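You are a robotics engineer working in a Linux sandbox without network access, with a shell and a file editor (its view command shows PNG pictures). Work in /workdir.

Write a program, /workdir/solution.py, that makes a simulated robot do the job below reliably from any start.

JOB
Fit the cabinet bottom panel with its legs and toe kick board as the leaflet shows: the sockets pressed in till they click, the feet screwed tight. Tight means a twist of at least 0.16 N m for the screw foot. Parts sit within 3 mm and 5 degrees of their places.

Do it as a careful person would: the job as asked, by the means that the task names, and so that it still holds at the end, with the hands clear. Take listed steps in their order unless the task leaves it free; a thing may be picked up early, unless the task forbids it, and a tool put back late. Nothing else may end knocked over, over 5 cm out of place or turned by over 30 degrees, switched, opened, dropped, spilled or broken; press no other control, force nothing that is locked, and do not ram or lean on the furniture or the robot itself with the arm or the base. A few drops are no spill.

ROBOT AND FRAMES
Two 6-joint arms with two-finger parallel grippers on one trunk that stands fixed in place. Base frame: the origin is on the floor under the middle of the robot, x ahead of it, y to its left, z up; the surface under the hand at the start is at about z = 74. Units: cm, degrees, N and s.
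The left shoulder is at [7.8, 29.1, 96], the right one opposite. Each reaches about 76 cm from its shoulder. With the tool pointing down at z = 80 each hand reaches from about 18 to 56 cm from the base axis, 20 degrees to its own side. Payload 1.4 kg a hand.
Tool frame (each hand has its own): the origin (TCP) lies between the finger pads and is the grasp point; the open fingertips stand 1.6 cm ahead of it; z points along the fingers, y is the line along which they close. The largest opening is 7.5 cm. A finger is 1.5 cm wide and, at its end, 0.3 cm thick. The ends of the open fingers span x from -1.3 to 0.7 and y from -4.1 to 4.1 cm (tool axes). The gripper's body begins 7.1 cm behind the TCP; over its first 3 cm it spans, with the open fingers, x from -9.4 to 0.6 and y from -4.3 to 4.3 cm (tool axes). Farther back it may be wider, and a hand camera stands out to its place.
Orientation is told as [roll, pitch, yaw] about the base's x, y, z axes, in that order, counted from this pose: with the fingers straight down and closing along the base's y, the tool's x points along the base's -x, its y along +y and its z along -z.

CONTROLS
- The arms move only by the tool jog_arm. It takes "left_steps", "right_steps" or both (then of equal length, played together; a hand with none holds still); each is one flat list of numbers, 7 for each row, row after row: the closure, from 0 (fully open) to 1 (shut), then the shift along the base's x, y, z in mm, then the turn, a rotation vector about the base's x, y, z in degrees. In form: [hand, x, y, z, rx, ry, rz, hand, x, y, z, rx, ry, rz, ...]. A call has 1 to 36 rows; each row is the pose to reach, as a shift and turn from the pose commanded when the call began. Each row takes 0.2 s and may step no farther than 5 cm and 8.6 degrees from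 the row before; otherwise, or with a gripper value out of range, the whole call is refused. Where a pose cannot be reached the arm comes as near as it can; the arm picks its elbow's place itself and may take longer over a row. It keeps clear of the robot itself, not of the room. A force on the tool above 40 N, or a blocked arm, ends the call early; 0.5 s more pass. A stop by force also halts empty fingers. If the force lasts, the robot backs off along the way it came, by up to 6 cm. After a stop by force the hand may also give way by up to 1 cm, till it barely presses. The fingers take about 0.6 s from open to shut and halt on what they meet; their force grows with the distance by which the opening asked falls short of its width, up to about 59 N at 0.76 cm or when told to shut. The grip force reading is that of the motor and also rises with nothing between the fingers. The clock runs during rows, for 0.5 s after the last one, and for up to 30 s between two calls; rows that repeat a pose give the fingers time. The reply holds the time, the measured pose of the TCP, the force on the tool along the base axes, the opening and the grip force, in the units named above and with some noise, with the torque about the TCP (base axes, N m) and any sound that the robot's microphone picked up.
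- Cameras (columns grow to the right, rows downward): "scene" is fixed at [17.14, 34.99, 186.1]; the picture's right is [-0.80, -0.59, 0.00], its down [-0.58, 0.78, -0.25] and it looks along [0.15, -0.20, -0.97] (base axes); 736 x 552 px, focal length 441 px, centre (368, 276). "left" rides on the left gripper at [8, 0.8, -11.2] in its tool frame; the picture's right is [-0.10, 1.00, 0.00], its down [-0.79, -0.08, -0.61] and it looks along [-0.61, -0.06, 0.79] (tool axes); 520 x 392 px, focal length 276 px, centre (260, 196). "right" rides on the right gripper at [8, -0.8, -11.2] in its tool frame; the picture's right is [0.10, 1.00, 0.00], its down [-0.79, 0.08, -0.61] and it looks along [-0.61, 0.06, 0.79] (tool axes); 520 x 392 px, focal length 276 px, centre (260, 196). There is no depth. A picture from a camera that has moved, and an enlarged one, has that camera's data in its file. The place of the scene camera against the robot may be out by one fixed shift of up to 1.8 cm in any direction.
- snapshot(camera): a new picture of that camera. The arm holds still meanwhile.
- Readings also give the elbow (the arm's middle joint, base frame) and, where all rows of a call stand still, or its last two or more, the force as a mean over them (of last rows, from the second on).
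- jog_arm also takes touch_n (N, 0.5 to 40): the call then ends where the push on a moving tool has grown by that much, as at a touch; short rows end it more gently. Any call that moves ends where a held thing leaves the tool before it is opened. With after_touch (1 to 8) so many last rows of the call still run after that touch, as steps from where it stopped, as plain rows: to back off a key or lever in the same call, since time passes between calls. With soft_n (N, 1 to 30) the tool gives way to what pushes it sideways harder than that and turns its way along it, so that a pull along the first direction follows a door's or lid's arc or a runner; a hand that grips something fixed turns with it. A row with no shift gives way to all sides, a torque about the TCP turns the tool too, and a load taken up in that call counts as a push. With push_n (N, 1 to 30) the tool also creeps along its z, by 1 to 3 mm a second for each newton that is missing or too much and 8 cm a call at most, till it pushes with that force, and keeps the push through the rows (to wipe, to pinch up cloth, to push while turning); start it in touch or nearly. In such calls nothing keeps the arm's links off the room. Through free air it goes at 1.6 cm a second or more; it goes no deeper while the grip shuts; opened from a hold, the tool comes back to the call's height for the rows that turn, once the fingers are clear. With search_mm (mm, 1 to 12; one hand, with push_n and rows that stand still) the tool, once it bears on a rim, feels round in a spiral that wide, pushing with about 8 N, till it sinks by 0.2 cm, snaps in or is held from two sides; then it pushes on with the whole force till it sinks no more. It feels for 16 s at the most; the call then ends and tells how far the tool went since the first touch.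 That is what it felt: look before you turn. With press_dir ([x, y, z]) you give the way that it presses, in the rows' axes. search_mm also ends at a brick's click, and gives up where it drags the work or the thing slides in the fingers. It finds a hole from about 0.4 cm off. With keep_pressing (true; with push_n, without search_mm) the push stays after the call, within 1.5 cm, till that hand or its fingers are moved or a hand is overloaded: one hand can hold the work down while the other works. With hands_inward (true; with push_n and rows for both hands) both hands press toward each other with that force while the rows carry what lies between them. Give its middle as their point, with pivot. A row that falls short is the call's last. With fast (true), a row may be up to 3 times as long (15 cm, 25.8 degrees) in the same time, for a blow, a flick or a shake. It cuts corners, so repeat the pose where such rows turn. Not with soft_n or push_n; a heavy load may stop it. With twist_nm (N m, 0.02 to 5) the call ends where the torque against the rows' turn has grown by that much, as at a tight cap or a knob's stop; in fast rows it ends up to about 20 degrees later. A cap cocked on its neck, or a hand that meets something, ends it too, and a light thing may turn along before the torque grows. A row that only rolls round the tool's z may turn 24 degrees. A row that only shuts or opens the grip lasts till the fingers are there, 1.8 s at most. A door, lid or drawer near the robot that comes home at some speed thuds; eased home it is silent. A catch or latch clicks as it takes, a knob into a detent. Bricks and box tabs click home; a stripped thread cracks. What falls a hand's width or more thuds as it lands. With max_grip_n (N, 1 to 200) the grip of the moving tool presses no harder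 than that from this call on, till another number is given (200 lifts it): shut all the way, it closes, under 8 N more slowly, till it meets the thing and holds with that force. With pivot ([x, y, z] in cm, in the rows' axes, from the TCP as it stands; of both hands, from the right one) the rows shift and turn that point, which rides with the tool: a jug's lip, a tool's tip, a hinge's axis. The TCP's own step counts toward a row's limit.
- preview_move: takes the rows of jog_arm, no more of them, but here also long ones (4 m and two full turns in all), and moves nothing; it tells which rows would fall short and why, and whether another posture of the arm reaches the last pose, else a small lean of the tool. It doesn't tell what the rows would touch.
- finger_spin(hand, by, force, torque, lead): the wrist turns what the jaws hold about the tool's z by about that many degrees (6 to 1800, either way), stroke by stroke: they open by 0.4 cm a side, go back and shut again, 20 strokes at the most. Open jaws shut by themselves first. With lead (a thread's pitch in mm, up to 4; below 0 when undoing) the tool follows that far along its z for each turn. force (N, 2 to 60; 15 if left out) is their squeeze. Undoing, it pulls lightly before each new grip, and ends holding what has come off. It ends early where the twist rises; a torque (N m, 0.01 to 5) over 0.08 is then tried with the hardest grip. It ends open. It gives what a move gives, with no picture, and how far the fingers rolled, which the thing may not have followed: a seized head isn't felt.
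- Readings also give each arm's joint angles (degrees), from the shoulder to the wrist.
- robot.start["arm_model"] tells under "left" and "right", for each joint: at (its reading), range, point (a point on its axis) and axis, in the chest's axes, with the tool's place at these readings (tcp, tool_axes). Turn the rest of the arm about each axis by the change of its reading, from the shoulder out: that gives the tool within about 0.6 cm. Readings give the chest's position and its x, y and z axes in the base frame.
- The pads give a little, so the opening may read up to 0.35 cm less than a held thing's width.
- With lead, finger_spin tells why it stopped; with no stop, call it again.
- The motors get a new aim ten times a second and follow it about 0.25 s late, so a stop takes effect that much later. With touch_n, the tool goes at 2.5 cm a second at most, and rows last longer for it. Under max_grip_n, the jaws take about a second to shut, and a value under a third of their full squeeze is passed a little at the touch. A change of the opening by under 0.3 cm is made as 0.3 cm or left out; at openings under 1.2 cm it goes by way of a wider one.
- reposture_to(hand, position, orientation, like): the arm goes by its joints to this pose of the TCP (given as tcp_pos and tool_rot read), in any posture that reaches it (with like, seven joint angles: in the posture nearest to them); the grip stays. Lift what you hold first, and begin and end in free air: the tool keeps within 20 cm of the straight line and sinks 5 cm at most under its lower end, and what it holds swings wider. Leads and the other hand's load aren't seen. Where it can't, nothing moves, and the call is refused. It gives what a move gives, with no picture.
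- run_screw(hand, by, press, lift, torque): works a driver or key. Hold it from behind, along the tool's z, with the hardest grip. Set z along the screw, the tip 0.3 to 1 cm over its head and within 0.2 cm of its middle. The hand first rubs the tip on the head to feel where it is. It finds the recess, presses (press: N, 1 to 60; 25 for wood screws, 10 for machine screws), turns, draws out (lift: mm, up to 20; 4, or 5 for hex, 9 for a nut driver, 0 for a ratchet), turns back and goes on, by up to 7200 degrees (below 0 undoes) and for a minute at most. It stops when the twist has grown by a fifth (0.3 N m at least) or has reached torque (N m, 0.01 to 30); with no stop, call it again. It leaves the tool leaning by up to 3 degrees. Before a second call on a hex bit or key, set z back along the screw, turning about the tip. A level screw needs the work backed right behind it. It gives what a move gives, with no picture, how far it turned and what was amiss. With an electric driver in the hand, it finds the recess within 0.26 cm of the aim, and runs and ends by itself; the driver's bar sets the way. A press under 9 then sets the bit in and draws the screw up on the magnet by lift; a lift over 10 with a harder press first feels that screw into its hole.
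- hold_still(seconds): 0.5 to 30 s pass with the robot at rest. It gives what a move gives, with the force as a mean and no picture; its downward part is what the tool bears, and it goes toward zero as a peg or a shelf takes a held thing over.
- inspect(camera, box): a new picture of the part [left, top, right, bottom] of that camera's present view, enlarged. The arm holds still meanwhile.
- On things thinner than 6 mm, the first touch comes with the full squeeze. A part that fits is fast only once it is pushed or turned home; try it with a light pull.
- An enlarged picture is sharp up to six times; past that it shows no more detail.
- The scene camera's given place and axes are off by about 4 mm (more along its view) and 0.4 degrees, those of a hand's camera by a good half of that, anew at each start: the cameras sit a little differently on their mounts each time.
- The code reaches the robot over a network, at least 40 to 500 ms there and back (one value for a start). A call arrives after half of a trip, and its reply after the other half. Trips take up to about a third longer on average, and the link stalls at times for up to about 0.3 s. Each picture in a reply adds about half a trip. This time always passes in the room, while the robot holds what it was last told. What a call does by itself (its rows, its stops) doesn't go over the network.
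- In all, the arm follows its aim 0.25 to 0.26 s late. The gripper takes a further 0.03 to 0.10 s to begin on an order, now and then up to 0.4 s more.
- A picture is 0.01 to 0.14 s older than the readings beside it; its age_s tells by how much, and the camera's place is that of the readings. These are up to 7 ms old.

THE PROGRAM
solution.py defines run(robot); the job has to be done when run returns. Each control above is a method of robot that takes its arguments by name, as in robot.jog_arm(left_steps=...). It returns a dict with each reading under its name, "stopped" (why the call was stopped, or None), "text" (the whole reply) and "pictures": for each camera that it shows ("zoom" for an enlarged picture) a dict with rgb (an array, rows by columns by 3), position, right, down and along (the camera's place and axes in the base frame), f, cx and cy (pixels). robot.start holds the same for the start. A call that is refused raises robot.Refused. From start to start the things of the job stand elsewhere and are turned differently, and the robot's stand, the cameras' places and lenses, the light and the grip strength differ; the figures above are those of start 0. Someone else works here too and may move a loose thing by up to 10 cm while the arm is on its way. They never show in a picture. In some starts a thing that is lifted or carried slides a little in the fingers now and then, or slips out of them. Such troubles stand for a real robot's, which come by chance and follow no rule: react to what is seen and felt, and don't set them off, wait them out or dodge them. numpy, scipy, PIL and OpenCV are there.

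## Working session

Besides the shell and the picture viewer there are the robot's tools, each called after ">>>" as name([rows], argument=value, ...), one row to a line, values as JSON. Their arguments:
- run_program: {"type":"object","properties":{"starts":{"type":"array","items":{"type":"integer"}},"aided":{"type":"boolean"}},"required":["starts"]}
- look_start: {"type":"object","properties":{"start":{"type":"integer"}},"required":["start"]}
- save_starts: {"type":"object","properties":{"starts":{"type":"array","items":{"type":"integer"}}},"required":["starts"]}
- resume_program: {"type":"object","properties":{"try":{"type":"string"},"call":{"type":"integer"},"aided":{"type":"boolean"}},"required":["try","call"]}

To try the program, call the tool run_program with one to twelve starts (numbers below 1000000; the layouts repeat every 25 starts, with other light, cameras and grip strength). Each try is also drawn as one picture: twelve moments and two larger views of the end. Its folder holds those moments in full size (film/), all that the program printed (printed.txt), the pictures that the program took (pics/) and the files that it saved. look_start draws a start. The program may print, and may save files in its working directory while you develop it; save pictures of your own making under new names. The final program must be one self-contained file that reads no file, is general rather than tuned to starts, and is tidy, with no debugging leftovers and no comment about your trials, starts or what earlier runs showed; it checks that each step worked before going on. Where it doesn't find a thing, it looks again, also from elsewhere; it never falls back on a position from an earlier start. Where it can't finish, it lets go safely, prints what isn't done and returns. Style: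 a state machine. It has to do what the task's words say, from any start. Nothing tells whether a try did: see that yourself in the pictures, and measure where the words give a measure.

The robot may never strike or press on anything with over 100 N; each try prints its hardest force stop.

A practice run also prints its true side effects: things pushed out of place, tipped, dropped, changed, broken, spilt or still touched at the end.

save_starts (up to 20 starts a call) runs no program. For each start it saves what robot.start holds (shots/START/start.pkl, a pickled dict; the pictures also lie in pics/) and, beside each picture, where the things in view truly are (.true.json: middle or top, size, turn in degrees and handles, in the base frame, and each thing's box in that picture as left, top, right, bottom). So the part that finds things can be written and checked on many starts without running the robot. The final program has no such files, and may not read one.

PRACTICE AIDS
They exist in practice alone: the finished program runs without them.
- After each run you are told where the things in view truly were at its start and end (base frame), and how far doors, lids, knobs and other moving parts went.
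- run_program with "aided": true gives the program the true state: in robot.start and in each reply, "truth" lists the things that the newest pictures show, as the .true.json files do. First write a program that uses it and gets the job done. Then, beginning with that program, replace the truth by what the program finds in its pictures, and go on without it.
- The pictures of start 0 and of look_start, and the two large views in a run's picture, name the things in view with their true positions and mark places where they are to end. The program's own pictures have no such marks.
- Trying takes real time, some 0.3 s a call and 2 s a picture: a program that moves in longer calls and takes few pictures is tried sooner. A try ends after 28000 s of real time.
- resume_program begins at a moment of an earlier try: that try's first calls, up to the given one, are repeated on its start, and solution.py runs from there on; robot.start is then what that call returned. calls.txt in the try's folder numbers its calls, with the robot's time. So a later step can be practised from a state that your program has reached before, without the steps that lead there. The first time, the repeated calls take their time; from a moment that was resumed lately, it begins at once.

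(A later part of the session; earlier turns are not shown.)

```bash
cd /workdir && sed -n 1,520p src/70_job.py
```

```text
# ---------------------------------------------------------------- the job

State = Enum('State', 'FIND_PANEL CALIBRATE SURVEY CHOOSE READ_TENON MEASURE_BOARD APPROACH GRASP CARRY SET_DOWN '
                      'LINE_UP ENTER PRESS_HOME VERIFY VERIFY_BOARD SCREW RECOVER FINISH DONE')
STEPS = ([(kind, station) for kind in (SOCKETS, LEGS) for station in range(4)] + [(CLIPS, 2), (CLIPS, 3)]
         + [(FEET, station) for station in range(4)] + [(BOARDS, 2)])
UNDERNEATH = {'leg': 'socket', 'clip': 'leg', 'foot': 'leg'}
RIM_TOUCH = {'foot': 1.25, 'board': 0.65}               # how far beside the hole the rim's height is felt
MOST_SETBACKS, MOST_STATES, MOST_SEARCHES, MOST_ENTRIES = 25, 1200, 3, 6
TIGHT_TWIST = 0.4


class Job:
    """The state machine: each state is a method that returns the next state."""

    def __init__(self, robot):
        self.robot, self.scene = robot, SceneCamera(robot)
        self.arms = [Arm(robot, 'left'), Arm(robot, 'right')]
        self.world, self.steps, self.calibrated = None, list(STEPS), []
        self.arm, self.part, self.move, self.grip = self.arms[0], None, None, None
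        self.searches, self.entries, self.setbacks, self.trouble = 0, 0, 0, ''
        self.lost_at, self.views = None, []

    def run(self, state=State.FIND_PANEL):
        for count in itertools.count():
            debug('==', state.name, self.steps[:1] and (self.steps[0][0].name, self.steps[0][1]))
            checkpoint(self, state)
            if state is State.DONE:
                return
            if count == MOST_STATES:
                state = self.give_up('it takes too many tries')
            try:
                state = getattr(self, state.name.lower())()
            except (Setback, self.robot.Refused) as trouble:
                debug('SETBACK', trouble)
                self.setbacks += 1
                if state is State.FINISH:
                    self.report()
                    return
                state = State.RECOVER if self.setbacks < MOST_SETBACKS else self.give_up(str(trouble))

    def give_up(self, reason):
        self.trouble = reason
        return State.FINISH

    def report(self):
        for kind, station in self.steps:
            print(f'Not done: {kind.name}' + ('' if kind is BOARDS else f' at station {station + 1}'))
        print(f'Gave up: {self.trouble}' if self.steps else 'All parts are fitted.')

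    # ---- getting about

    def obstacles(self):
        return self.world.obstacles(self.grip and self.grip.part)

    def park(self, arm):
        if not arm.parked:
            arm.open_to(FULL_OPENING)
            travel(arm, arm.parking, self.obstacles())
            arm.parked = True

    def use(self, arm):
        """One arm works at a time."""
        self.park(self.arms[1 - self.arms.index(arm)])
        self.arm = arm

    def look_at(self, point, distances=(34, 40), slant=20, bearing=None, across=np.zeros(3)):
        """A hand camera's view of a point, about slant degrees off the vertical; None if neither hand gets there.

        bearing: the side from which to look.  across: a direction that is to lie along the picture's width.
        """
        for arm in sorted(self.calibrated, key=lambda arm: -arm.side * point[1] - 10 * (arm is self.arm)):
            tools = viewpoints(arm, point, distances, self.obstacles(), TABLE_Z + 16)
            if len(tools):
                cameras, joints = tools @ camera_in_tool(arm.side), arm.joints_near(tools)
                rays = cameras[:, :3, 3] - point
                wanted = UP if bearing is None else (rot_about('z', bearing) @ rot_about('y', slant))[:, 2]
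                costs = (np.maximum(np.degrees(np.arccos(0.9999 * unit(rays) @ wanted)), slant * (bearing is None)) - norm(rays) / 2
                         + abs(joints - arm.joints).max(1) / 5 + abs(joints[:, 5]) / 8 - 200 * abs(cameras[:, :3, 0] @ across))
                self.use(arm)
                arm.open_to(FULL_OPENING)
                travel(arm, tools[costs.argmin()], self.obstacles())
                return arm.look()
        return None

    def scene_view(self, point):
        """The scene camera's enlarged view round a point, with the arms marked as hiding things."""
        view = self.scene.zoom(point, 44)
        for arm in self.arms:
            arm.mark_in(view)
        return view

    def see_panel(self, view):
        """The panel's pose as this view has it, or None; the world follows if it has moved."""
        world = self.world
        things = world.things(self.grip and self.grip.part) + ([(self.part.kind.shape, self.grip.frame)] if self.grip else [])
        hidden = view.mask(things, 3)
        found = fit(view, PANEL, world.panel, [0.3, 0.3, 0.2, 0.25, 0.25, 0.5], hidden, 0.7)
        if found.support < 0.6:
            guess, _ = best_match(view, PANEL, turned(PANEL, world.panel, range(-12, 13, 3)), 10, hidden)
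            wide = fit(view, PANEL, upright(guess, PANEL_Z), [1, 1, 0.2, 0.25, 0.25, 3], hidden, 1.2)
            found = wide if wide.support > found.support + 0.15 else found
        debug('  panel', step_between(world.panel, found.frame), '%.2f %.2f %.2f' % found[2:])
        keep('panel', view, [(PANEL, found.frame)], hidden)
        if found.support < 0.35:
            return None
        world.place_panel(found.frame)
        return found.frame

    def see_board(self, guess):
        """The board's pose near its seat, as the scene camera has it against the panel; None if it doesn't show."""
        view = self.scene_view(self.world.panel[:3, 3] + 4 * UP)
        if self.see_panel(view) is None:
            return None
        hidden = self.world.hiding(view, BOARD, guess, self.part)
        start, _ = best_match(view, BOARD, [guess @ pose([along, 0, 0]) for along in sorted(np.arange(-9, 9.1, 0.5), key=abs)], 0.7, hidden)
        found = fit(view, BOARD, start, [1, 0.5, 0.03, 0.2, 0.2, 1.5], hidden, 0.7, guess[:3, :3])
        debug('  board', step_between(guess, found.frame), '%.2f %.2f %.2f' % found[2:], 'info %.0f' % (guess[:3, 0] @ found.information[:3, :3] @ guess[:3, 0]), step_between(self.world.seats(BOARDS, 2)[0], found.frame), truth_all(self))
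        keep('board', view, [(BOARD, found.frame), (PANEL, self.world.panel)], hidden)
        return found.frame if found.support > 0.5 and found.score > 0.3 else None

    def lose(self, part, view=None):
        if part in self.world.loose:
            self.world.loose.remove(part)
        self.world.missed.append(part)
        self.lost_at, self.views = part.middle, [view] if view else []
        return State.SURVEY

    # ---- finding out where things are

    def find_panel(self):
        for attempt in range(4):
            for arm in self.arms:
                arm.reposture(joints_for(arm.side, turn('z', 8 * attempt * arm.side) @ arm.parking))
                arm.parked = True
            panel = self.scene.find_panel()
            if panel is not None:
                self.world = World(panel)
                return State.CALIBRATE
        return self.give_up('the panel is not to be seen')

    def calibrate(self):
        for arm in self.arms:
            if arm not in self.calibrated:
                self.use(arm)
                if not calibrate(arm, self.world.panel, self.obstacles(), []):
                    self.world = None
                    raise Setback(f'the {arm.name} camera does not find the panel')
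                self.calibrated.append(arm)
        return State.SURVEY

    def survey(self):
        """Looks over the table till all things are found, beginning where the last one was lost."""
        world, first = self.world, self.world.fixtures[1][0] is UNSEEN
        points = [world.panel[:3, 3] + [x, side * y, 0] for side in (-1, 1) for x, y in ((-12, 17), (12, 17), (12, 41), (-12, 41))]
        views, self.views = self.views, []
        if first:
            views = [view for view in map(self.look_at, points) if view]
            for arm in self.arms:
                self.park(arm)
            views.append(self.scene.look())
            world.find_table(views)
            world.find_leaflet(views[-1])
            world.update(views)
        start = world.panel[:3, 3] if self.lost_at is None else self.lost_at
        points += [start] * 2 + [world.panel[:3, 3] + [x, y, 0] for x, y in ((-18, 0), (17, 0), (0, 28), (0, -28), (0, 54), (0, -54))]
        for count, point in enumerate(sorted(points, key=lambda point: norm(point - start))):
            if not any(world.missing(kind) for kind, _ in self.steps):
                break
            view = self.look_at(point, (26, 32), 25 + 8 * self.searches, 100 * self.searches + 180 * count + 90)
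            if view:
                views = views[-5:] + [view]
                self.see_panel(view)
                if len(views) > 1:
                    world.update(views)
        self.searches = self.searches + 1 if any(world.missing(kind) for kind, _ in self.steps) else 0
        self.lost_at = None
        show_world(self, views)
        return State.CHOOSE

    def read_tenon(self):
        """Finds how a standing leg's tenon is turned, from its holder or from the side."""
        part, world = self.part, self.world
        if part.sunk and world.parts(HOLDERS[0]):
            part.frame = upright(pose(part.frame[:3, 3], world.parts(HOLDERS[0])[0].frame[:3, :3]), part.frame[2, 3])
            part.examined = True
            return State.CHOOSE
        point, choices = apply(part.frame, [0, 0, 1.5]), []
        others = world.things(part) + world.supports()
        for arm in self.arms:
            tools = viewpoints(arm, point, (20, 25, 30, 36), self.obstacles(), TABLE_Z + 9)
            for tool, eye in zip(tools, (tools @ camera_in_tool(arm.side))[:, :3, 3]):
                slant = np.degrees(np.arccos(unit(eye - point)[2]))
                choices.append((max(52 - slant, 0) + abs(arm.joints_near(tool) - arm.joints).max() / 10 + norm(eye - point) / 5
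                                + 8 * (arm is not self.move.arm) + 20 * sum(norm(eye - tried) < 12 for tried in part.read_from), arm, tool, eye))
        sights = apply(part.frame, [[x, y, 0.3] for x, y in rectangle(1.8, 1.8)] + [[0, 0, 5]])
        for _, arm, tool, eye in sorted(choices, key=lambda choice: choice[0]):
            if not any(shape.blocks(apply(inv(at), eye), apply(inv(at), sights), norm(sights - eye) - 0.5).any() for shape, at in others):
                self.use(arm)
                arm.open_to(FULL_OPENING)
                travel(arm, tool, self.obstacles())
                view = arm.look()
                view = arm.zoom(view, part.middle, 11)
                found = read_tenon(view, part.frame, world.hiding(view, LEG, part.frame, part))
                debug('  tenon', step_between(part.frame, found.frame), yaw_of(found.frame), '%.2f %.2f %.2f' % found[2:], truth_of(self, part))
                keep('tenon', view, [(LEG, found.frame)])
                if found.score < 0.35:
                    return self.lose(part, view)
                part.frame = upright(found.frame, part.frame[2, 3]) if lean_of(found.frame) < 4 else found.frame
                part.read_from.append(eye)
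                part.examined = found.support > 0.6 or len(part.read_from) > 2
                return State.CHOOSE
        part.read_from.append(point)
        return State.CHOOSE

    def measure_board(self):
        """Finds the board's ends and the side with the brackets, from above."""
        part, world, tries = self.part, self.world, len(self.part.read_from)
        bearing = yaw_of(part.frame) + 180 * tries + 90 if tries else None
        view = self.look_at(part.middle + 4 * UP, (28, 33, 38), 12 * bool(tries), bearing, part.frame[:3, 0]) or self.scene_view(part.middle)
        hidden = world.hiding(view, BOARD, part.frame, part)
        guess, _ = best_match(view, BOARD, turned(BOARD, part.frame, range(-6, 7, 2)), 6, hidden)
        found = fit(view, BOARD, guess, [1, 1, 0.5, 0.2, 0.2, 8], hidden, 0.8)
        debug('  measure', step_between(part.frame, found.frame), '%.2f %.2f %.2f' % found[2:], apply(found.frame, BOARD.middle), truth_of(self, part))
        keep('measure', view, [(BOARD, found.frame)], hidden)
        if not shows_there(found, BOARDS):
            return self.lose(part, view)
        part.frame = upright(found.frame, max(found.frame[2, 3], TABLE_Z))
        part.frame, plain = world.facing([view], part)
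        debug('  yaw %.1f' % yaw_of(part.frame))
        part.read_from.append(view.eye)
        part.examined = (plain > 0.5 and found.cover > 0.85) or tries > 1
        if part.examined and not part.set_downs:
            world.lumps.append((LUMP, upright(part.frame, TABLE_Z)))
        return State.CHOOSE

    # ---- moving a part

    def choose(self):
        """Decides which part is moved next, with which hand, and where to."""
        if not self.steps:
            return State.FINISH
        world, (kind, station) = self.world, self.steps[0]
        if (kind.name, station) in world.fitted:
            self.part = world.fitted[kind.name, station]
            return State.SCREW
        if not world.parts(kind):
            return State.SURVEY if self.searches < MOST_SEARCHES else self.give_up(f'no {kind.name} is to be found')
        choice = (kind is LEGS and self.rescue()) or world.best_move(self.arms, world.parts(kind), world.seats(kind, station))
        choice = choice or self.clear_way(world.parts(kind))
        if not choice:
            self.searches += 1
            if self.searches > MOST_SEARCHES:
                return self.give_up(f'no {kind.name} can be reached')
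            return [self.lose(part) for part in world.parts(kind)][0]
        self.part, self.move = choice
        debug('  move', self.part.kind.name, self.part.middle, 'lean %.0f' % lean_of(self.part.frame), self.part.sunk, self.move.arm.name, self.move.hold[:4], 'tilt %.0f cost %.1f' % (lean_of(self.part.frame @ self.move.grip @ turn('x', 180)), self.move.cost), self.move.final, self.move.target[:3, 3])
        if self.move.final and kind is LEGS and not self.part.examined:
            return State.READ_TENON
        return State.MEASURE_BOARD if self.part.kind is BOARDS and not self.part.examined else State.APPROACH

    def rescue(self):
        """A part that has to be brought forward before the legs stand in the way, and its move."""
        for part in self.world.loose:
            if part.kind.holds and not part.handy:
                part.handy = part.set_downs > 1 or not self.world.endangered(self.arms, part)
                move = not part.handy and self.world.aside(self.arms, part, self.world.obstacles(part))
                if move:
                    return part, move
        return None

    def clear_way(self, wanted):
        """A thing that lies close to one of the wanted parts, and the move that takes it aside."""
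        def gap(other):
            return min(norm(apply(other.frame, other.kind.shape.points) - part.middle).min() for part in wanted if part is not other)

        others = [other for other in self.world.loose if other.kind.holds and [other] != wanted and other.set_downs < 3]
        for other in sorted(others, key=gap):
            move = gap(other) < 14 and self.world.aside(self.arms, other, self.world.obstacles(other))
            if move:
                return other, move
        return None

    def approach(self):
        """Brings the hand before the part and makes sure that it still lies there."""
        part, move, world = self.part, self.move, self.world
        self.use(move.arm)
        move.arm.open_to(move.hold.width + move.hold.play)
        travel(move.arm, backed_off(part.frame @ move.grip), self.obstacles())
        view, before = move.arm.look(), part.frame
        hidden = world.hiding(view, part.shape, part.frame, part)
        guess, _ = best_match(view, part.shape, [before], 1.5, hidden)
        if part.kind is BOARDS:
            guess = before @ pose([0, (inv(before) @ guess)[1, 3], 0])
            found = fit(view, BOARD, guess, [0.1, 1, 0.02, 0.5, 0.1, 4], hidden, 0.5, before[:3, :3])
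        else:
            found = fit(view, part.shape, guess, ON_TABLE if lean_of(guess) % 170 < 3 else LYING, hidden)
        found = found._replace(frame=found.frame if part.kind.period else without_spin(found.frame, before))
        moved = step_between(before, found.frame)
        debug('  seen', moved, '%.2f %.2f %.2f' % found[2:], truth_of(self, part))
        keep('pick', view, [(part.shape, found.frame)], hidden)
        if found.cover > 0.2 and not shows_there(found, part.kind):
            return State.GRASP if part.confirmed else self.lose(part, view)
        part.frame = found.frame
        if norm(part.middle - apply(before, part.kind.shape.middle)) > 1.2 or norm(moved[3:]) > (3 if part.kind is BOARDS else 12):
            part.examined, part.seated, part.read_from = False, False, []
            return State.CHOOSE
        return State.GRASP

    def grasp(self):
        part, move, arm = self.part, self.move, self.arm
        tool = part.frame @ move.grip
        arm.line(backed_off(tool, 0.5), tool)
        miss = step_between(tool, arm.tool)
        if norm(miss[:3]) < 0.8:
            arm.work_fingers(0)
        debug('  grasp', miss, arm.width, step_between(tool, arm.tool))
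        if norm(miss[:3]) >= 0.8 or not grips_something(arm, move.hold):
            part.shunned.append(tool)
            raise Setback(f'the fingers missed the {part.kind.name}')
        self.grip, self.entries = Grip(move, part), 0
        seated, part.seated = part.seated, False
        if seated and move.final:
            return State.PRESS_HOME
        if move.hold.pad == PAST_TIPS:
            arm.line(self.grip.tool_for())
            return State.SET_DOWN
        arm.line(shifted(tool, LIFT * UP))
        self.grip.check()
        debug('  lifted', step_between(shifted(tool, LIFT * UP), arm.tool), 'F %.1f' % arm.pressing())
        if arm.pressing() < -3:
            raise Setback(f'the {part.kind.name} does not come free')
        part.sunk = False
        self.grip.refit(arm.look(), self.world)
        return State.CARRY

    def redirect(self, direct):
        """Gives the held part a new goal: its seat (if direct), a stop, or else the place that it came from."""
        grip, part, world, (kind, station) = self.grip, self.part, self.world, self.steps[0]
        held = self.move._replace(grip=inv(grip.held))
        if part.kind is kind:
            _, move = world.best_move(self.arms, [part], world.seats(kind, station), held, direct) or (part, None)
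        else:
            move = world.aside(self.arms, part, world.obstacles(part), held)
        self.move = move or held._replace(target=part.frame, final=False)
        grip.goal = self.move.target
        debug('  replanned', self.move.final, grip.goal[:3, 3])

    def carry(self):
        """Takes the part over its goal, or to a stop if it has slid so that the hand can't work there."""
        grip, arm = self.grip, self.grip.arm
        rise = self.part.kind.rise if self.move.final else LIFT
        tools, slid = grip.tool_for()[None], step_between(self.move.grip, inv(grip.held))
        if (norm(slid[:3]) > 0.7 or norm(slid[3:]) > 8) and np.isinf(
                posture_costs(arm, tools, rise) + crowding_costs(arm, tools, [grip.hold], rise, self.obstacles())):
            self.redirect(direct=not self.part.failures)
            rise = self.part.kind.rise if self.move.final else LIFT
        spare = [more for more in (2, 1.3, 0.6) if joint_margin(arm.joints_near(grip.tool_for(rise + more))) > 12]
        travel(arm, grip.tool_for(rise + max(spare, default=0)), self.obstacles(), grip.load)
        grip.check()
        debug('  arrived', step_between(grip.tool_for(rise + max(spare, default=0)), arm.tool), spare[:1], arm.joints)
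        return State.LINE_UP if self.move.final else State.SET_DOWN

    def set_down(self):
        grip, part, world = self.grip, self.part, self.world
        if grip.hold.pad != PAST_TIPS:
            grip.refit(grip.arm.look(), world)
            grip.arm.line(grip.tool_for(0.7))
            if grip.press(-0.1, 2, 5, (0, 0)) > 0.5 and len(world.lumps) < 5 and grip.goal is not part.frame:
                world.lumps.append((LUMP, pose(apply(grip.goal, part.kind.shape.middle) * [1, 1, 0] + TABLE_Z * UP)))
                grip.arm.line(shifted(grip.arm.tool, LIFT * UP))
                self.redirect(direct=False)
                return State.CARRY
        grip.let_go()
        self.grip = None
        part.frame, part.sunk, part.examined, part.read_from, part.shunned = grip.goal, False, part.kind is BOARDS, [], []
        part.set_downs += 1
        view = self.arm.look()
        score, _ = world.evidence([view], part.shape, part.frame, part)
        debug('  put %.2f' % score, part.middle, truth_of(self, part))
        keep('put', view, [(part.shape, part.frame)])
        return State.CHOOSE if score > 0.5 or part.kind is BOARDS else self.lose(part, view)

    # ---- fitting a part

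    def line_up(self):
        """Holds the part just over its seat, as a camera sees both."""
        grip, world, (kind, station) = self.grip, self.world, self.steps[0]
        seat, hover = inv(world.panel) @ self.move.target, grip.entry.touch + (1.0 if kind is BOARDS else 0.6)
        under = world.fitted.get((UNDERNEATH.get(kind.name), station))
        grip.arm.settle()
        for look in range(3):
            view = grip.arm.look()
            grip.refit(view, world)
            panel = self.follow_board() if kind is BOARDS else self.see_panel(view)
            grip.goal = (world.panel if panel is None else panel) @ seat
            self.move = self.move._replace(target=world.panel @ seat)
            if under:
                grip.goal = shifted(grip.goal, self.mouth_shift(view, under, grip.goal))
            off = grip.offset - np.r_[hover * UP, 0, 0, 0]
            debug('  off', off, truth_of(self, grip.part, grip.frame))
            if look and norm(off[:3]) < 0.5 and norm(off[3:]) < 3:
                break
            if norm(off[:2]) > 1.5 and off[2] < 1.5:
                grip.arm.line(shifted(grip.arm.tool, 1.5 * UP))
                return State.CARRY
            grip.arm.line(*[grip.tool_for(hover + up) for up in (0.6 * off[2], 0)[int(off[2] < 1):]])
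            grip.check()
        return State.ENTER

    def follow_board(self):
        """Takes from the scene camera how the board lies in the fingers, since the hand's camera sees neither end."""
        frame = self.see_board(self.grip.frame)
        if frame is not None:
            self.grip.held = self.grip.trusted = inv(self.arm.tool) @ frame

    def mouth_shift(self, view, under, goal):
        """How far the top of the socket or leg that takes the held part lies beside the goal's axis."""
        shape = under.shape
        guess = pose(goal[:3, 3] + (under.frame[2, 3] - self.move.target[2, 3]) * UP, under.frame[:3, :3])
        things = [thing for thing in self.world.things(under) if thing[0].colour == 'black' and norm(thing[1][:2, 3] - guess[:2, 3]) > 2]
        hidden = view.mask(things + [(self.part.kind.shape, self.grip.frame)], 3)
        found = fit(view, shape, guess, [0.15, 0.15, 0.03, 1.5, 1.5, 0.2] if under.kind is LEGS else [0.15, 0.15, 0.03, 0.2, 0.2, 1], hidden, 0.4)
        shift = (apply(found.frame, shape.corners.max(0) * UP) - goal[:3, 3]) * [1, 1, 0]
        debug('  mouth', shift, step_between(guess, found.frame), '%.2f %.2f %.2f' % found[2:])
        keep('mouth', view, [(shape, found.frame), (self.part.kind.shape, self.grip.frame)], hidden)
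        return shift if found.support > 0.4 else np.zeros(3)

    def enter(self):
        """Feels the part into its hole, in another manner at each try."""
        grip, kind, entry, tries = self.grip, self.part.kind, self.grip.entry, self.entries
        yaw = {'socket': 2 + tries / 2, 'leg': 6 + tries, 'board': 0.5}.get(kind.name, 0)
        ways, grip.arm.heard = grip.dips(self.obstacles()), ''
        way = ways[tries // 2 % len(ways)]
        if kind.name not in RIM_TOUCH or grip.feel_rim(-RIM_TOUCH[kind.name] * way):
            if tries >= MOST_ENTRIES:
                raise Setback(f'the {kind.name} does not go in')
            if tries % 2:
                grip.spiral((0.9 + 0.06 * tries, 0.3), (1, 2), yaw, 33)
            elif kind is SOCKETS or (kind is FEET and not tries):
                grip.spiral((0.15 + 0.08 * tries, 0.6), (0, 3), yaw, 24)
            else:
                grip.tilt_in(way, yaw)
                if grip.offset[2] > entry.inside:
                    grip.spiral((0.6, 0.3), (2, 2), yaw, 14)
        if norm(grip.offset[:2]) < 1.0:
            grip.press(max(grip.offset[2] - 0.3, entry.touch - 1), entry.force, place=(0, 0) if kind is FEET else None)
        inside = grip.offset[2] < entry.inside and norm(grip.offset[:2]) < 0.9 and (kind is not FEET or grip.offset[2] > 0.6)
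        debug('  ENTRY', kind.name, tries, '%.2f' % grip.offset[2], 'IN' if inside else 'OUT', grip.arm.heard)
        return State.PRESS_HOME if inside or (kind is SOCKETS and (tries or grip.arm.heard)) else self.draw_back()

    def draw_back(self):
        """Lifts the part off its hole for another try."""
        self.grip.press(self.grip.entry.touch + (0.8 if self.part.kind is FEET else 1.3), 0, 8)
        self.entries += 1
        if self.entries > MOST_ENTRIES + 1:
            raise Setback(f'the {self.part.kind.name} does not go home')
        return State.LINE_UP

    def press_home(self):
        grip, kind = self.grip, self.part.kind
        if kind is SOCKETS:
            for force in (18, 23, 27, 31, 35) if grip.offset[2] < grip.entry.inside else (18, 25):
                if grip.arm.aim_known and not grip.arm.heard:
                    grip.press(grip.offset[2], force)
            if not grip.arm.heard:
                return self.draw_back()
        elif kind is not FEET:
            for force in (2, 2, 2, 2, 4, 7, 11):
                if grip.offset[2] > 0.25:
                    grip.press(max(grip.offset[2] - 2, -0.2), force)
            if grip.offset[2] > 0.45:
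                if kind is LEGS:
                    grip.take_anew()
                return self.draw_back()
        if kind is CLIPS:
            self.true_clip()
        elif kind is BOARDS:
            self.true_board()
        grip.let_go()
        self.grip = None
        return State.VERIFY_BOARD if kind is BOARDS else State.VERIFY

    def true_board(self):
        """Swings the held board on its clips till its ends are flush with the panel."""
        grip, height, place = self.grip, self.grip.offset[2], self.grip.offset[:2]
        for _ in range(5):
            frame = self.see_board(grip.frame)
            error = 0 if frame is None else (inv(self.world.seats(BOARDS, 2)[0]) @ frame)[0, 3]
            if abs(error) < 0.07:
                return
            place = place - np.clip(error, -0.6, 0.6) * grip.goal[:2, 0]
            grip.press(height, 0.3, 2, place)

    def true_clip(self):
        """Turns the held clip till its eye points straight to the front."""
        grip, world = self.grip, self.world
        for _ in range(4):
            view = grip.arm.look()
            grip.refit(view, world)
            self.see_panel(view)
            error = wrapped(yaw_of(grip.frame) - yaw_of(world.panel) - 180)
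            debug('  clip error %.1f' % error, truth_of(self, grip.part, grip.frame))
            if abs(error) < 0.7:
                return
            grip.goal = grip.goal @ turn('z', -error)
            grip.press(grip.offset[2], 0.5, 2)

    def verify(self):
        """Looks whether the part sits on its seat."""
        part, world, (kind, station) = self.part, self.world, self.steps[0]
        seat, clicked = inv(world.panel) @ self.move.target, kind is SOCKETS and self.arm.heard
        raised = pose(1.25 * UP * (kind is FEET))
        for bearing in (None, 90, -90):
            view = self.arm.look() if bearing is None else self.look_at(part.middle, (26, 32), 45, bearing)
            if view:
                self.see_panel(view)
                part.frame, part.sunk = world.panel @ seat @ raised, bool(kind.sunk)
```

```bash
cd /workdir && sed -n 520,665p src/70_job.py; cat src/68_grip.py
```

```text
                part.frame, part.sunk = world.panel @ seat @ raised, bool(kind.sunk)
                score, weight = world.evidence([view], part.shape, part.frame, part)
                debug('  verify %.2f %.2f' % (score, weight), part.middle, truth_of(self, part))
                keep('verify', view, [(kind.shape, part.frame)])
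                if clicked or score > 0.45:
                    world.loose.remove(part)
                    world.fitted[kind.name, station] = part
                    if kind is not FEET:
                        self.steps.pop(0)
                    return State.CHOOSE
        return self.lose(part)

    def verify_board(self):
        """Looks, with the hands clear, whether the board stands on its seat."""
        part, world = self.part, self.world
        for arm in self.arms:
            self.park(arm)
        part.frame = world.seats(BOARDS, 2)[0]
        frame = self.see_board(part.frame)
        if frame is None:
            return self.lose(part)
        error = step_between(world.seats(BOARDS, 2)[0], frame)
        if norm(error[:2]) < 0.2 and abs(error[5]) < 1:
            world.loose.remove(part)
            world.fitted['board', 2] = part
            self.steps.pop(0)
            return State.CHOOSE
        part.frame, part.examined = frame, True
        part.seated = abs(error[:3] @ frame[:3, 1]) < 0.3 and norm(error[:2]) < 1.2 and abs(error[5]) < 1
        self.setbacks += 1
        return State.CHOOSE if self.setbacks < MOST_SETBACKS else self.give_up('the board does not stay in its place')

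    def screw(self):
        """Turns a foot in, stroke by stroke, and tightens it."""
        part, world, (kind, station) = self.part, self.world, self.steps[0]
        arm, grips = choose_stroke(self.arms, part.frame, world.obstacles(part))
        if not arm:
            choice = self.clear_way([part])
            if not choice:
                return self.give_up('there is no room to turn a foot')
            self.part, self.move = choice
            return State.APPROACH
        hold, point = FEET.holds[0], part.frame[:3, 3]
        self.use(arm)
        arm.open_to(hold.width + hold.play)
        travel(arm, backed_off(part.frame @ grips[0]), self.obstacles())
        view = arm.look()
        self.see_panel(view)
        hidden = world.hiding(view, part.shape, part.frame, part)
        found = fit(view, part.shape, part.frame, [0.3, 0.3, 0.2, 1, 1, 0.1], hidden, 0.6)
        debug('  stroke', arm.name, 7.5 * (len(grips) - 1), 'tilt %.0f' % lean_of(grips[0] @ turn('x', 180)), step_between(part.frame, found.frame), '%.2f %.2f %.2f' % found[2:])
        keep('foot', view, [(FOOT, found.frame)], hidden)
        foot = shifted(part.frame, (found.frame[:3, 3] - part.frame[:3, 3]) * [0.5, 0.5, 0] * (found.support > 0.5))
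        lowest = world.seats(kind, station)[0][2, 3]

        def aims(tools, force):
            return [arm.aim_for(foot @ tool, -force * UP, foot[:3, 3]) for tool in tools]

        arm.line(backed_off(foot @ grips[0], 0.5), foot @ grips[0])
        free_twist, turns = 0.1, 0.0
        while turns < 9:
            arm.work_fingers(0)
            if not grips_something(arm, hold):
                raise Setback('the fingers missed the foot')
            stopped = arm.play(aims(grips[1:], 3), twist_nm=0.25)
            reached = int(np.argmin([norm(step_between(foot @ grip, arm.tool)[3:]) for grip in grips]))
            turns += reached * 7.5 / 360
            debug('  turned %.2f' % turns, 'twist', arm.twist, step_between(foot @ grips[reached], arm.tool), 'F %.1f' % arm.pressing(), arm.width, stopped and stopped[:60])
            if stopped and self.tighten(foot, max(TIGHT_TWIST, free_twist + 0.28)):
                arm.work_fingers(hold.width + hold.play)
                arm.line(backed_off(arm.tool))
                part.frame = shifted(part.frame, (lowest - part.frame[2, 3]) * UP)
                self.steps.pop(0)
                return State.CHOOSE
            free_twist = free_twist if stopped else arm.twist
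            part.frame = shifted(part.frame, -min(0.2 * reached * 7.5 / 360, part.frame[2, 3] - lowest) * UP)
            foot[2, 3] = part.frame[2, 3]
            arm.open_to(6.0)
            arm.play(aims([grips[reached]] * 2, 0))
            if arm.play(aims(grips[reached::-2], 0) + aims(grips[:1], 0), fast=True):
                raise Setback('the hand was stopped on its way round the foot')
            arm.settle()
        del world.fitted[kind.name, station]
        world.loose.append(part)
        raise Setback('the foot does not get tight')

    def tighten(self, foot, twist):
        """Turns the held foot on by single degrees; whether the twist has come up."""
        arm = self.arm
        tool, point = arm.tool, pose(foot[:3, 3])
        for angle in range(1, 22):
            arm.play([arm.aim_for(point @ turn('z', -angle) @ inv(point) @ tool, -min(4 * angle, 8) * UP, foot[:3, 3])])
            debug('  tighten', angle, arm.twist, 'F %.1f' % arm.pressing(), step_between(tool, arm.tool))
            if arm.twist >= twist:
                arm.play([arm.joints_at(arm.tool)] * 2)
                return True
        return False

    # ---- after a setback, and at the end

    def recover(self):
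        """Gets the hand clear; a part that it still holds is put back, one that it has lost is looked for."""
        arm, grip, part = self.arm, self.grip, self.part
        if grip and grips_something(arm, grip.hold):
            part.failures, grip.mishaps = part.failures + 1, grip.mishaps + 1
            arm.settle()
            if grip.mishaps < 4:
                arm.line(shifted(arm.tool, LIFT * UP))
                self.redirect(direct=False)
                return State.CARRY
            if grip.mishaps < 6:
                grip.lower()
        self.grip, arm.weight = None, 0.0
        place = grip and apply(grip.frame, part.kind.shape.middle)
        arm.work_fingers(min(max(arm.width, self.move.hold.width if self.move else 0) + 1.5, FULL_OPENING))
        arm.line(backed_off(arm.tool, 0.7 if arm.tool[2, 3] < TABLE_Z + 14 else 0.1))
        arm.reposture(arm.aim)
        if not self.world:
            self.calibrated = []
            return State.FIND_PANEL
        if len(self.calibrated) < 2:
            return State.CALIBRATE
        if grip:
            part.frame = grip.frame
            if self.move.final and norm((place - self.move.target[:3, 3])[:2]) < 2.5:
                arm.heard = ''
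                return State.VERIFY_BOARD if part.kind is BOARDS else State.VERIFY
        return self.lose(part) if part in self.world.loose else State.CHOOSE

    def finish(self):
        """Puts down what a hand still holds, takes the hands clear and tells what is left to do."""
        if self.grip:
            grip, self.grip.goal = self.grip, self.part.frame
            travel(grip.arm, grip.tool_for(LIFT), self.obstacles(), grip.load)
            grip.press(0, 2, 8, (0, 0))
            grip.let_go()
            self.grip = None
        if self.world:
            for arm in self.arms:
                self.park(arm)
        self.report()
        return State.DONE


def run(robot):
    Job(robot).run()


# ---------------------------------------------------------------- working with a held part

# How a part goes in: how high over its seat it meets the rim, below which height it is in, the force that takes it
# that far, the headings in which it can be dipped in, from where to where it is slid then, and its leading point.
Entry = namedtuple('Entry', 'touch inside force headings slide tip', defaults=(range(0, 360, 30), (-0.35, 0.9), (0, 0, 0)))
ENTRIES = {'socket': Entry(0.9, 0.58, 11), 'leg': Entry(1.6, 1.1, 5, range(45, 360, 90)),
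           'clip': Entry(6.0, 5.4, 3, slide=(0.7, -1.2)), 'foot': Entry(1.6, 1.41, 5, slide=(-0.5, 0.9)),
           'board': Entry(1.45, 0.9, 5, [-90], (-0.4, 0.8), (0, PIN_Y, 2.75))}
DIP = 9.0
FINE_LEG = Shape('black', LEG.solids, 0.1)


def grips_something(arm, hold):
    return -0.45 < arm.width - hold.width < 0.25


def without_spin(frame, former):
    """The pose with the turn about its own axis that it had before."""
    return frame @ turn('z', -rotvec(former[:3, :3].T @ frame[:3, :3])[2])


def read_tenon(view, frame, hidden):
    """A standing leg's pose, turned as its square tenon shows."""
    frame, _ = best_match(view, LEG, [frame], 1.5, hidden)
    frame = fit(view, LEG, frame, [1, 1, 0.2, 2, 2, 8], hidden).frame
    return max((fit(view, FINE_LEG, frame @ turn('z', angle), [0.2, 0.2, 0.2, 1, 1, 20], hidden, 0.25, frame[:3, :3])
                for angle in range(0, 90, 15)), key=lambda result: result.support)


class Grip:
    """A part in a hand, and the pose to which it is being worked."""

    def __init__(self, move, part):
        self.arm, self.hold, self.part, self.goal = move.arm, move.hold, part, move.target
        self.entry, self.arm.weight = ENTRIES[part.kind.name], part.kind.weight
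        planned, self.tip, self.phase, self.mishaps = inv(move.grip), pose(self.entry.tip), 0, 0
        self.held = self.trusted = shifted(planned, step_between(planned, inv(self.arm.tool) @ part.frame)[:3] * [1, 0, 1])

    @property
    def frame(self):
        return self.arm.tool @ self.held

    @property
    def offset(self):
        """Shift and turn from the goal to the part, at its leading point."""
        return step_between(self.goal @ self.tip, self.frame @ self.tip)

    @property
    def load(self):
        return apply(self.held, self.part.kind.shape.points[::8])

    def tool_at(self, offset):
        return nudged(self.goal @ self.tip, offset) @ inv(self.held @ self.tip)

    def tool_for(self, height=0.0):
        return self.tool_at(np.r_[height * UP, 0, 0, 0])

    def check(self):
        if not grips_something(self.arm, self.hold):
            raise Setback(f'the {self.part.kind.name} is not in the fingers')

    def refit(self, view, world):
        """Takes from the hand's picture how the part lies in the fingers; a large slide counts only where it shows plainly."""
        tool, kind, guess = self.arm.tool, self.part.kind, self.frame
        hidden = world.hiding(view, kind.shape, guess, self.part)
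        if kind is BOARDS:
            axes, spreads, lead = guess[:3, :3], ([0.01, 0.1, 0.01, 0.2, 0.05, 0.5], [0.01, 0.1, 1, 0.3, 8, 0.5]), 0.25
        else:
            axes, spreads, lead = tool[:3, :3], ([0.2, 0.15, 0.2, 1, 1, 3], [1, 0.3, 1, 3, 15, 10]), 0.06
        tight, loose = (fit(view, kind.shape, guess, spread, hidden, reach, axes, tool @ self.trusted)
                        for spread, reach in zip(spreads, (0.5, 1.3)))
        slid = loose.support > tight.support + lead + 0.3 * ramp(loose.cover, 0.4, 0.15) * (kind is not BOARDS)
        found = loose if slid else tight
        if found.support > 0.3:
            self.held = inv(tool) @ (found.frame if kind.period else without_spin(found.frame, guess))
            self.trusted = self.held if slid or found.cover > 0.55 else self.trusted
        debug('  inhand', step_between(guess, self.frame), 'tight %.2f %.2f %.2f' % tight[2:], 'loose %.2f' % loose.support, 'SLID' * bool(slid), step_between(guess, loose.frame) if kind is BOARDS else '')
        keep('hand', view, [(kind.shape, self.frame)], hidden)

    def aim(self, offset, force):
        tool = self.tool_at(np.asarray(offset, float))
        return self.arm.aim_for(tool, -force * UP, (tool @ self.held @ self.tip)[:3, 3])

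    def work(self, offsets, forces):
        """Takes the part through these offsets from the goal while it is pressed down with these forces."""
        self.arm.play([self.aim(offset, force) for offset, force in zip(offsets, forces)], joint_step=3.5)
        debug('  work ->', self.offset, 'F %.1f' % self.arm.pressing(), self.arm.width)
        self.check()

    def press(self, height, force, rows=4, place=None):
        """Brings the part upright to a height over the goal and presses it down there; returns the height reached."""
        offset = np.r_[self.offset[:2] if place is None else place, height, 0, 0, 0]
        self.arm.play(list(np.linspace(self.arm.aim, self.aim(offset, force), rows + 1)[1:]))
        debug('  press %.2f %.0f ->' % (height, force), self.offset, 'F %.1f' % self.arm.pressing(), self.arm.width)
        self.check()
        return self.offset[2]

    def feel_rim(self, place):
        """Rests the part on the rim beside the hole and takes the goal's height from that; False if it is in already."""
        entry = self.entry
        self.work([np.r_[place[:2], entry.touch + up, 0, 0, 0] for up in (0.5, 0.5, 0.5, 0.3, 0, 0, 0, 0, 0)],
                  np.array([0, 0, 0, 0, 0.1, 0.4, 0.7, 1, 1]) * entry.force)
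        error = self.offset - np.r_[place[:2], entry.touch, 0, 0, 0]
        if error[2] < -0.7 or error[:3] @ unit(place) < -0.4:
            return False
        self.goal = shifted(self.goal, error[2] * UP)
        if self.part.kind is BOARDS:
            self.goal = nudged(self.goal, np.r_[0, 0, 0, unit(place) * (unit(place) @ error[3:])])
        self.work([np.r_[place[:2], entry.touch + 0.6, 0, 0, 0]] * 2 + [np.r_[0, 0, entry.touch + 0.6, 0, 0, 0]] * 2, [0] * 4)
        return True

    def dips(self, obstacles):
        """The directions in which the arm has the reach and the room to dip the part, the best first."""
        arm, ways = self.arm, (self.goal[:3, :3] @ rot_about('z', list(self.entry.headings)))[:, :, 0]
        tools = np.array([self.tool_at(np.r_[self.entry.touch * UP, DIP * np.cross(UP, way)]) for way in ways])
        gaps = clearance(*robot_points(arm.side, tools, self.hold.width), obstacles.supports + obstacles.others)
        outward = ways @ unit(arm.tool[:3, 0] * [-1, -1, 0])
        costs = 4 * ramp(joint_margin(arm.joints_near(tools)), 28, 8) + 4 * ramp(gaps, 0.4, -0.4) - 0.6 * abs(outward) - 0.2 * outward
        debug('  dips', costs)
        return ways[np.argsort(costs)[:(costs < costs.min() + 1.5).sum()]]

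    def spiral(self, radii, forces, yaw, count):
        """Rubs the part over the rim in a spiral, from the first radius and force to the second, and ends in the middle.

        The force swells and ebbs on the way, since friction holds the soft arm back.
        """
        angle, height = np.radians(45) * np.arange(count) + self.phase, self.entry.touch - 0.05
        reach, pushes = np.linspace(*radii, count), np.linspace(*forces, count) * (1 + 0.7 * np.sin(1.7 * angle))
        rocking = 0.2 if self.part.kind is BOARDS else 1.0
        offsets = np.c_[reach * np.cos(angle), reach * np.sin(angle), np.full(count, height),
                        rocking * np.cos(0.6 * angle), np.sin(0.6 * angle), yaw * np.sin(0.77 * angle)]
        self.phase += 2
        self.work([offsets[0], *offsets, *[[0, 0, height, 0, 0, 0]] * 2], [0, *pushes, *[forces[1]] * 2])

    def tilt_in(self, way, yaw):
        """Dips the part's low edge past the rim, slides it up against the far side and rights it there."""
        lean, (start, end) = DIP * np.cross(UP, way), self.entry.slide
        marks = [(start, 0.6, 0, 0, 0), (start, 0.6, 1, 0, 0), (start, 0.4, 1, 0, 0), (start, 0, 1, 0, 1.5),
                 (end / 3, -0.1, 1, yaw, 1.5), (end, -0.1, 1, -yaw, 1.5), (0.8 * end, -0.1, 0.5, yaw, 2.5),
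                 (0.55 * end, -0.1, 0, -yaw, 3), (0.1 * end, -0.1, -0.15, 0, 3)]
        marks = np.array([np.r_[along * way + (self.entry.touch + up) * UP, tilt * lean + spin * UP, force]
                          for along, up, tilt, spin, force in marks])
        rows = np.concatenate([marks[:1]] + [np.linspace(a, b, 4)[1:] for a, b in zip(marks, marks[1:])])
        self.work(rows[:, :6], rows[:, 6])

    def take_anew(self):
        """Lets a part that is jammed in its hole right itself between the fingers."""
        height = self.press(self.offset[2], 0)
        self.arm.work_fingers(self.hold.width + 0.8)
        self.arm.work_fingers(0)
        self.held = self.trusted = inv(self.arm.tool) @ shifted(self.goal, height / 2 * UP)
        self.check()

    def lower(self):
        """Lowers the part where it is till something bears it."""
        for _ in range(25):
            if self.arm.pressing() > 2 or apply(self.frame, self.part.kind.shape.points)[:, 2].min() < TABLE_Z:
                return
            self.arm.line(shifted(self.arm.tool, -1.2 * UP))

    def let_go(self):
        self.arm.weight = 0.0
        self.press(self.offset[2], 0)
        self.part.frame = self.frame
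        self.arm.work_fingers(self.hold.width + self.hold.play)
        self.arm.line(backed_off(self.arm.tool))
```

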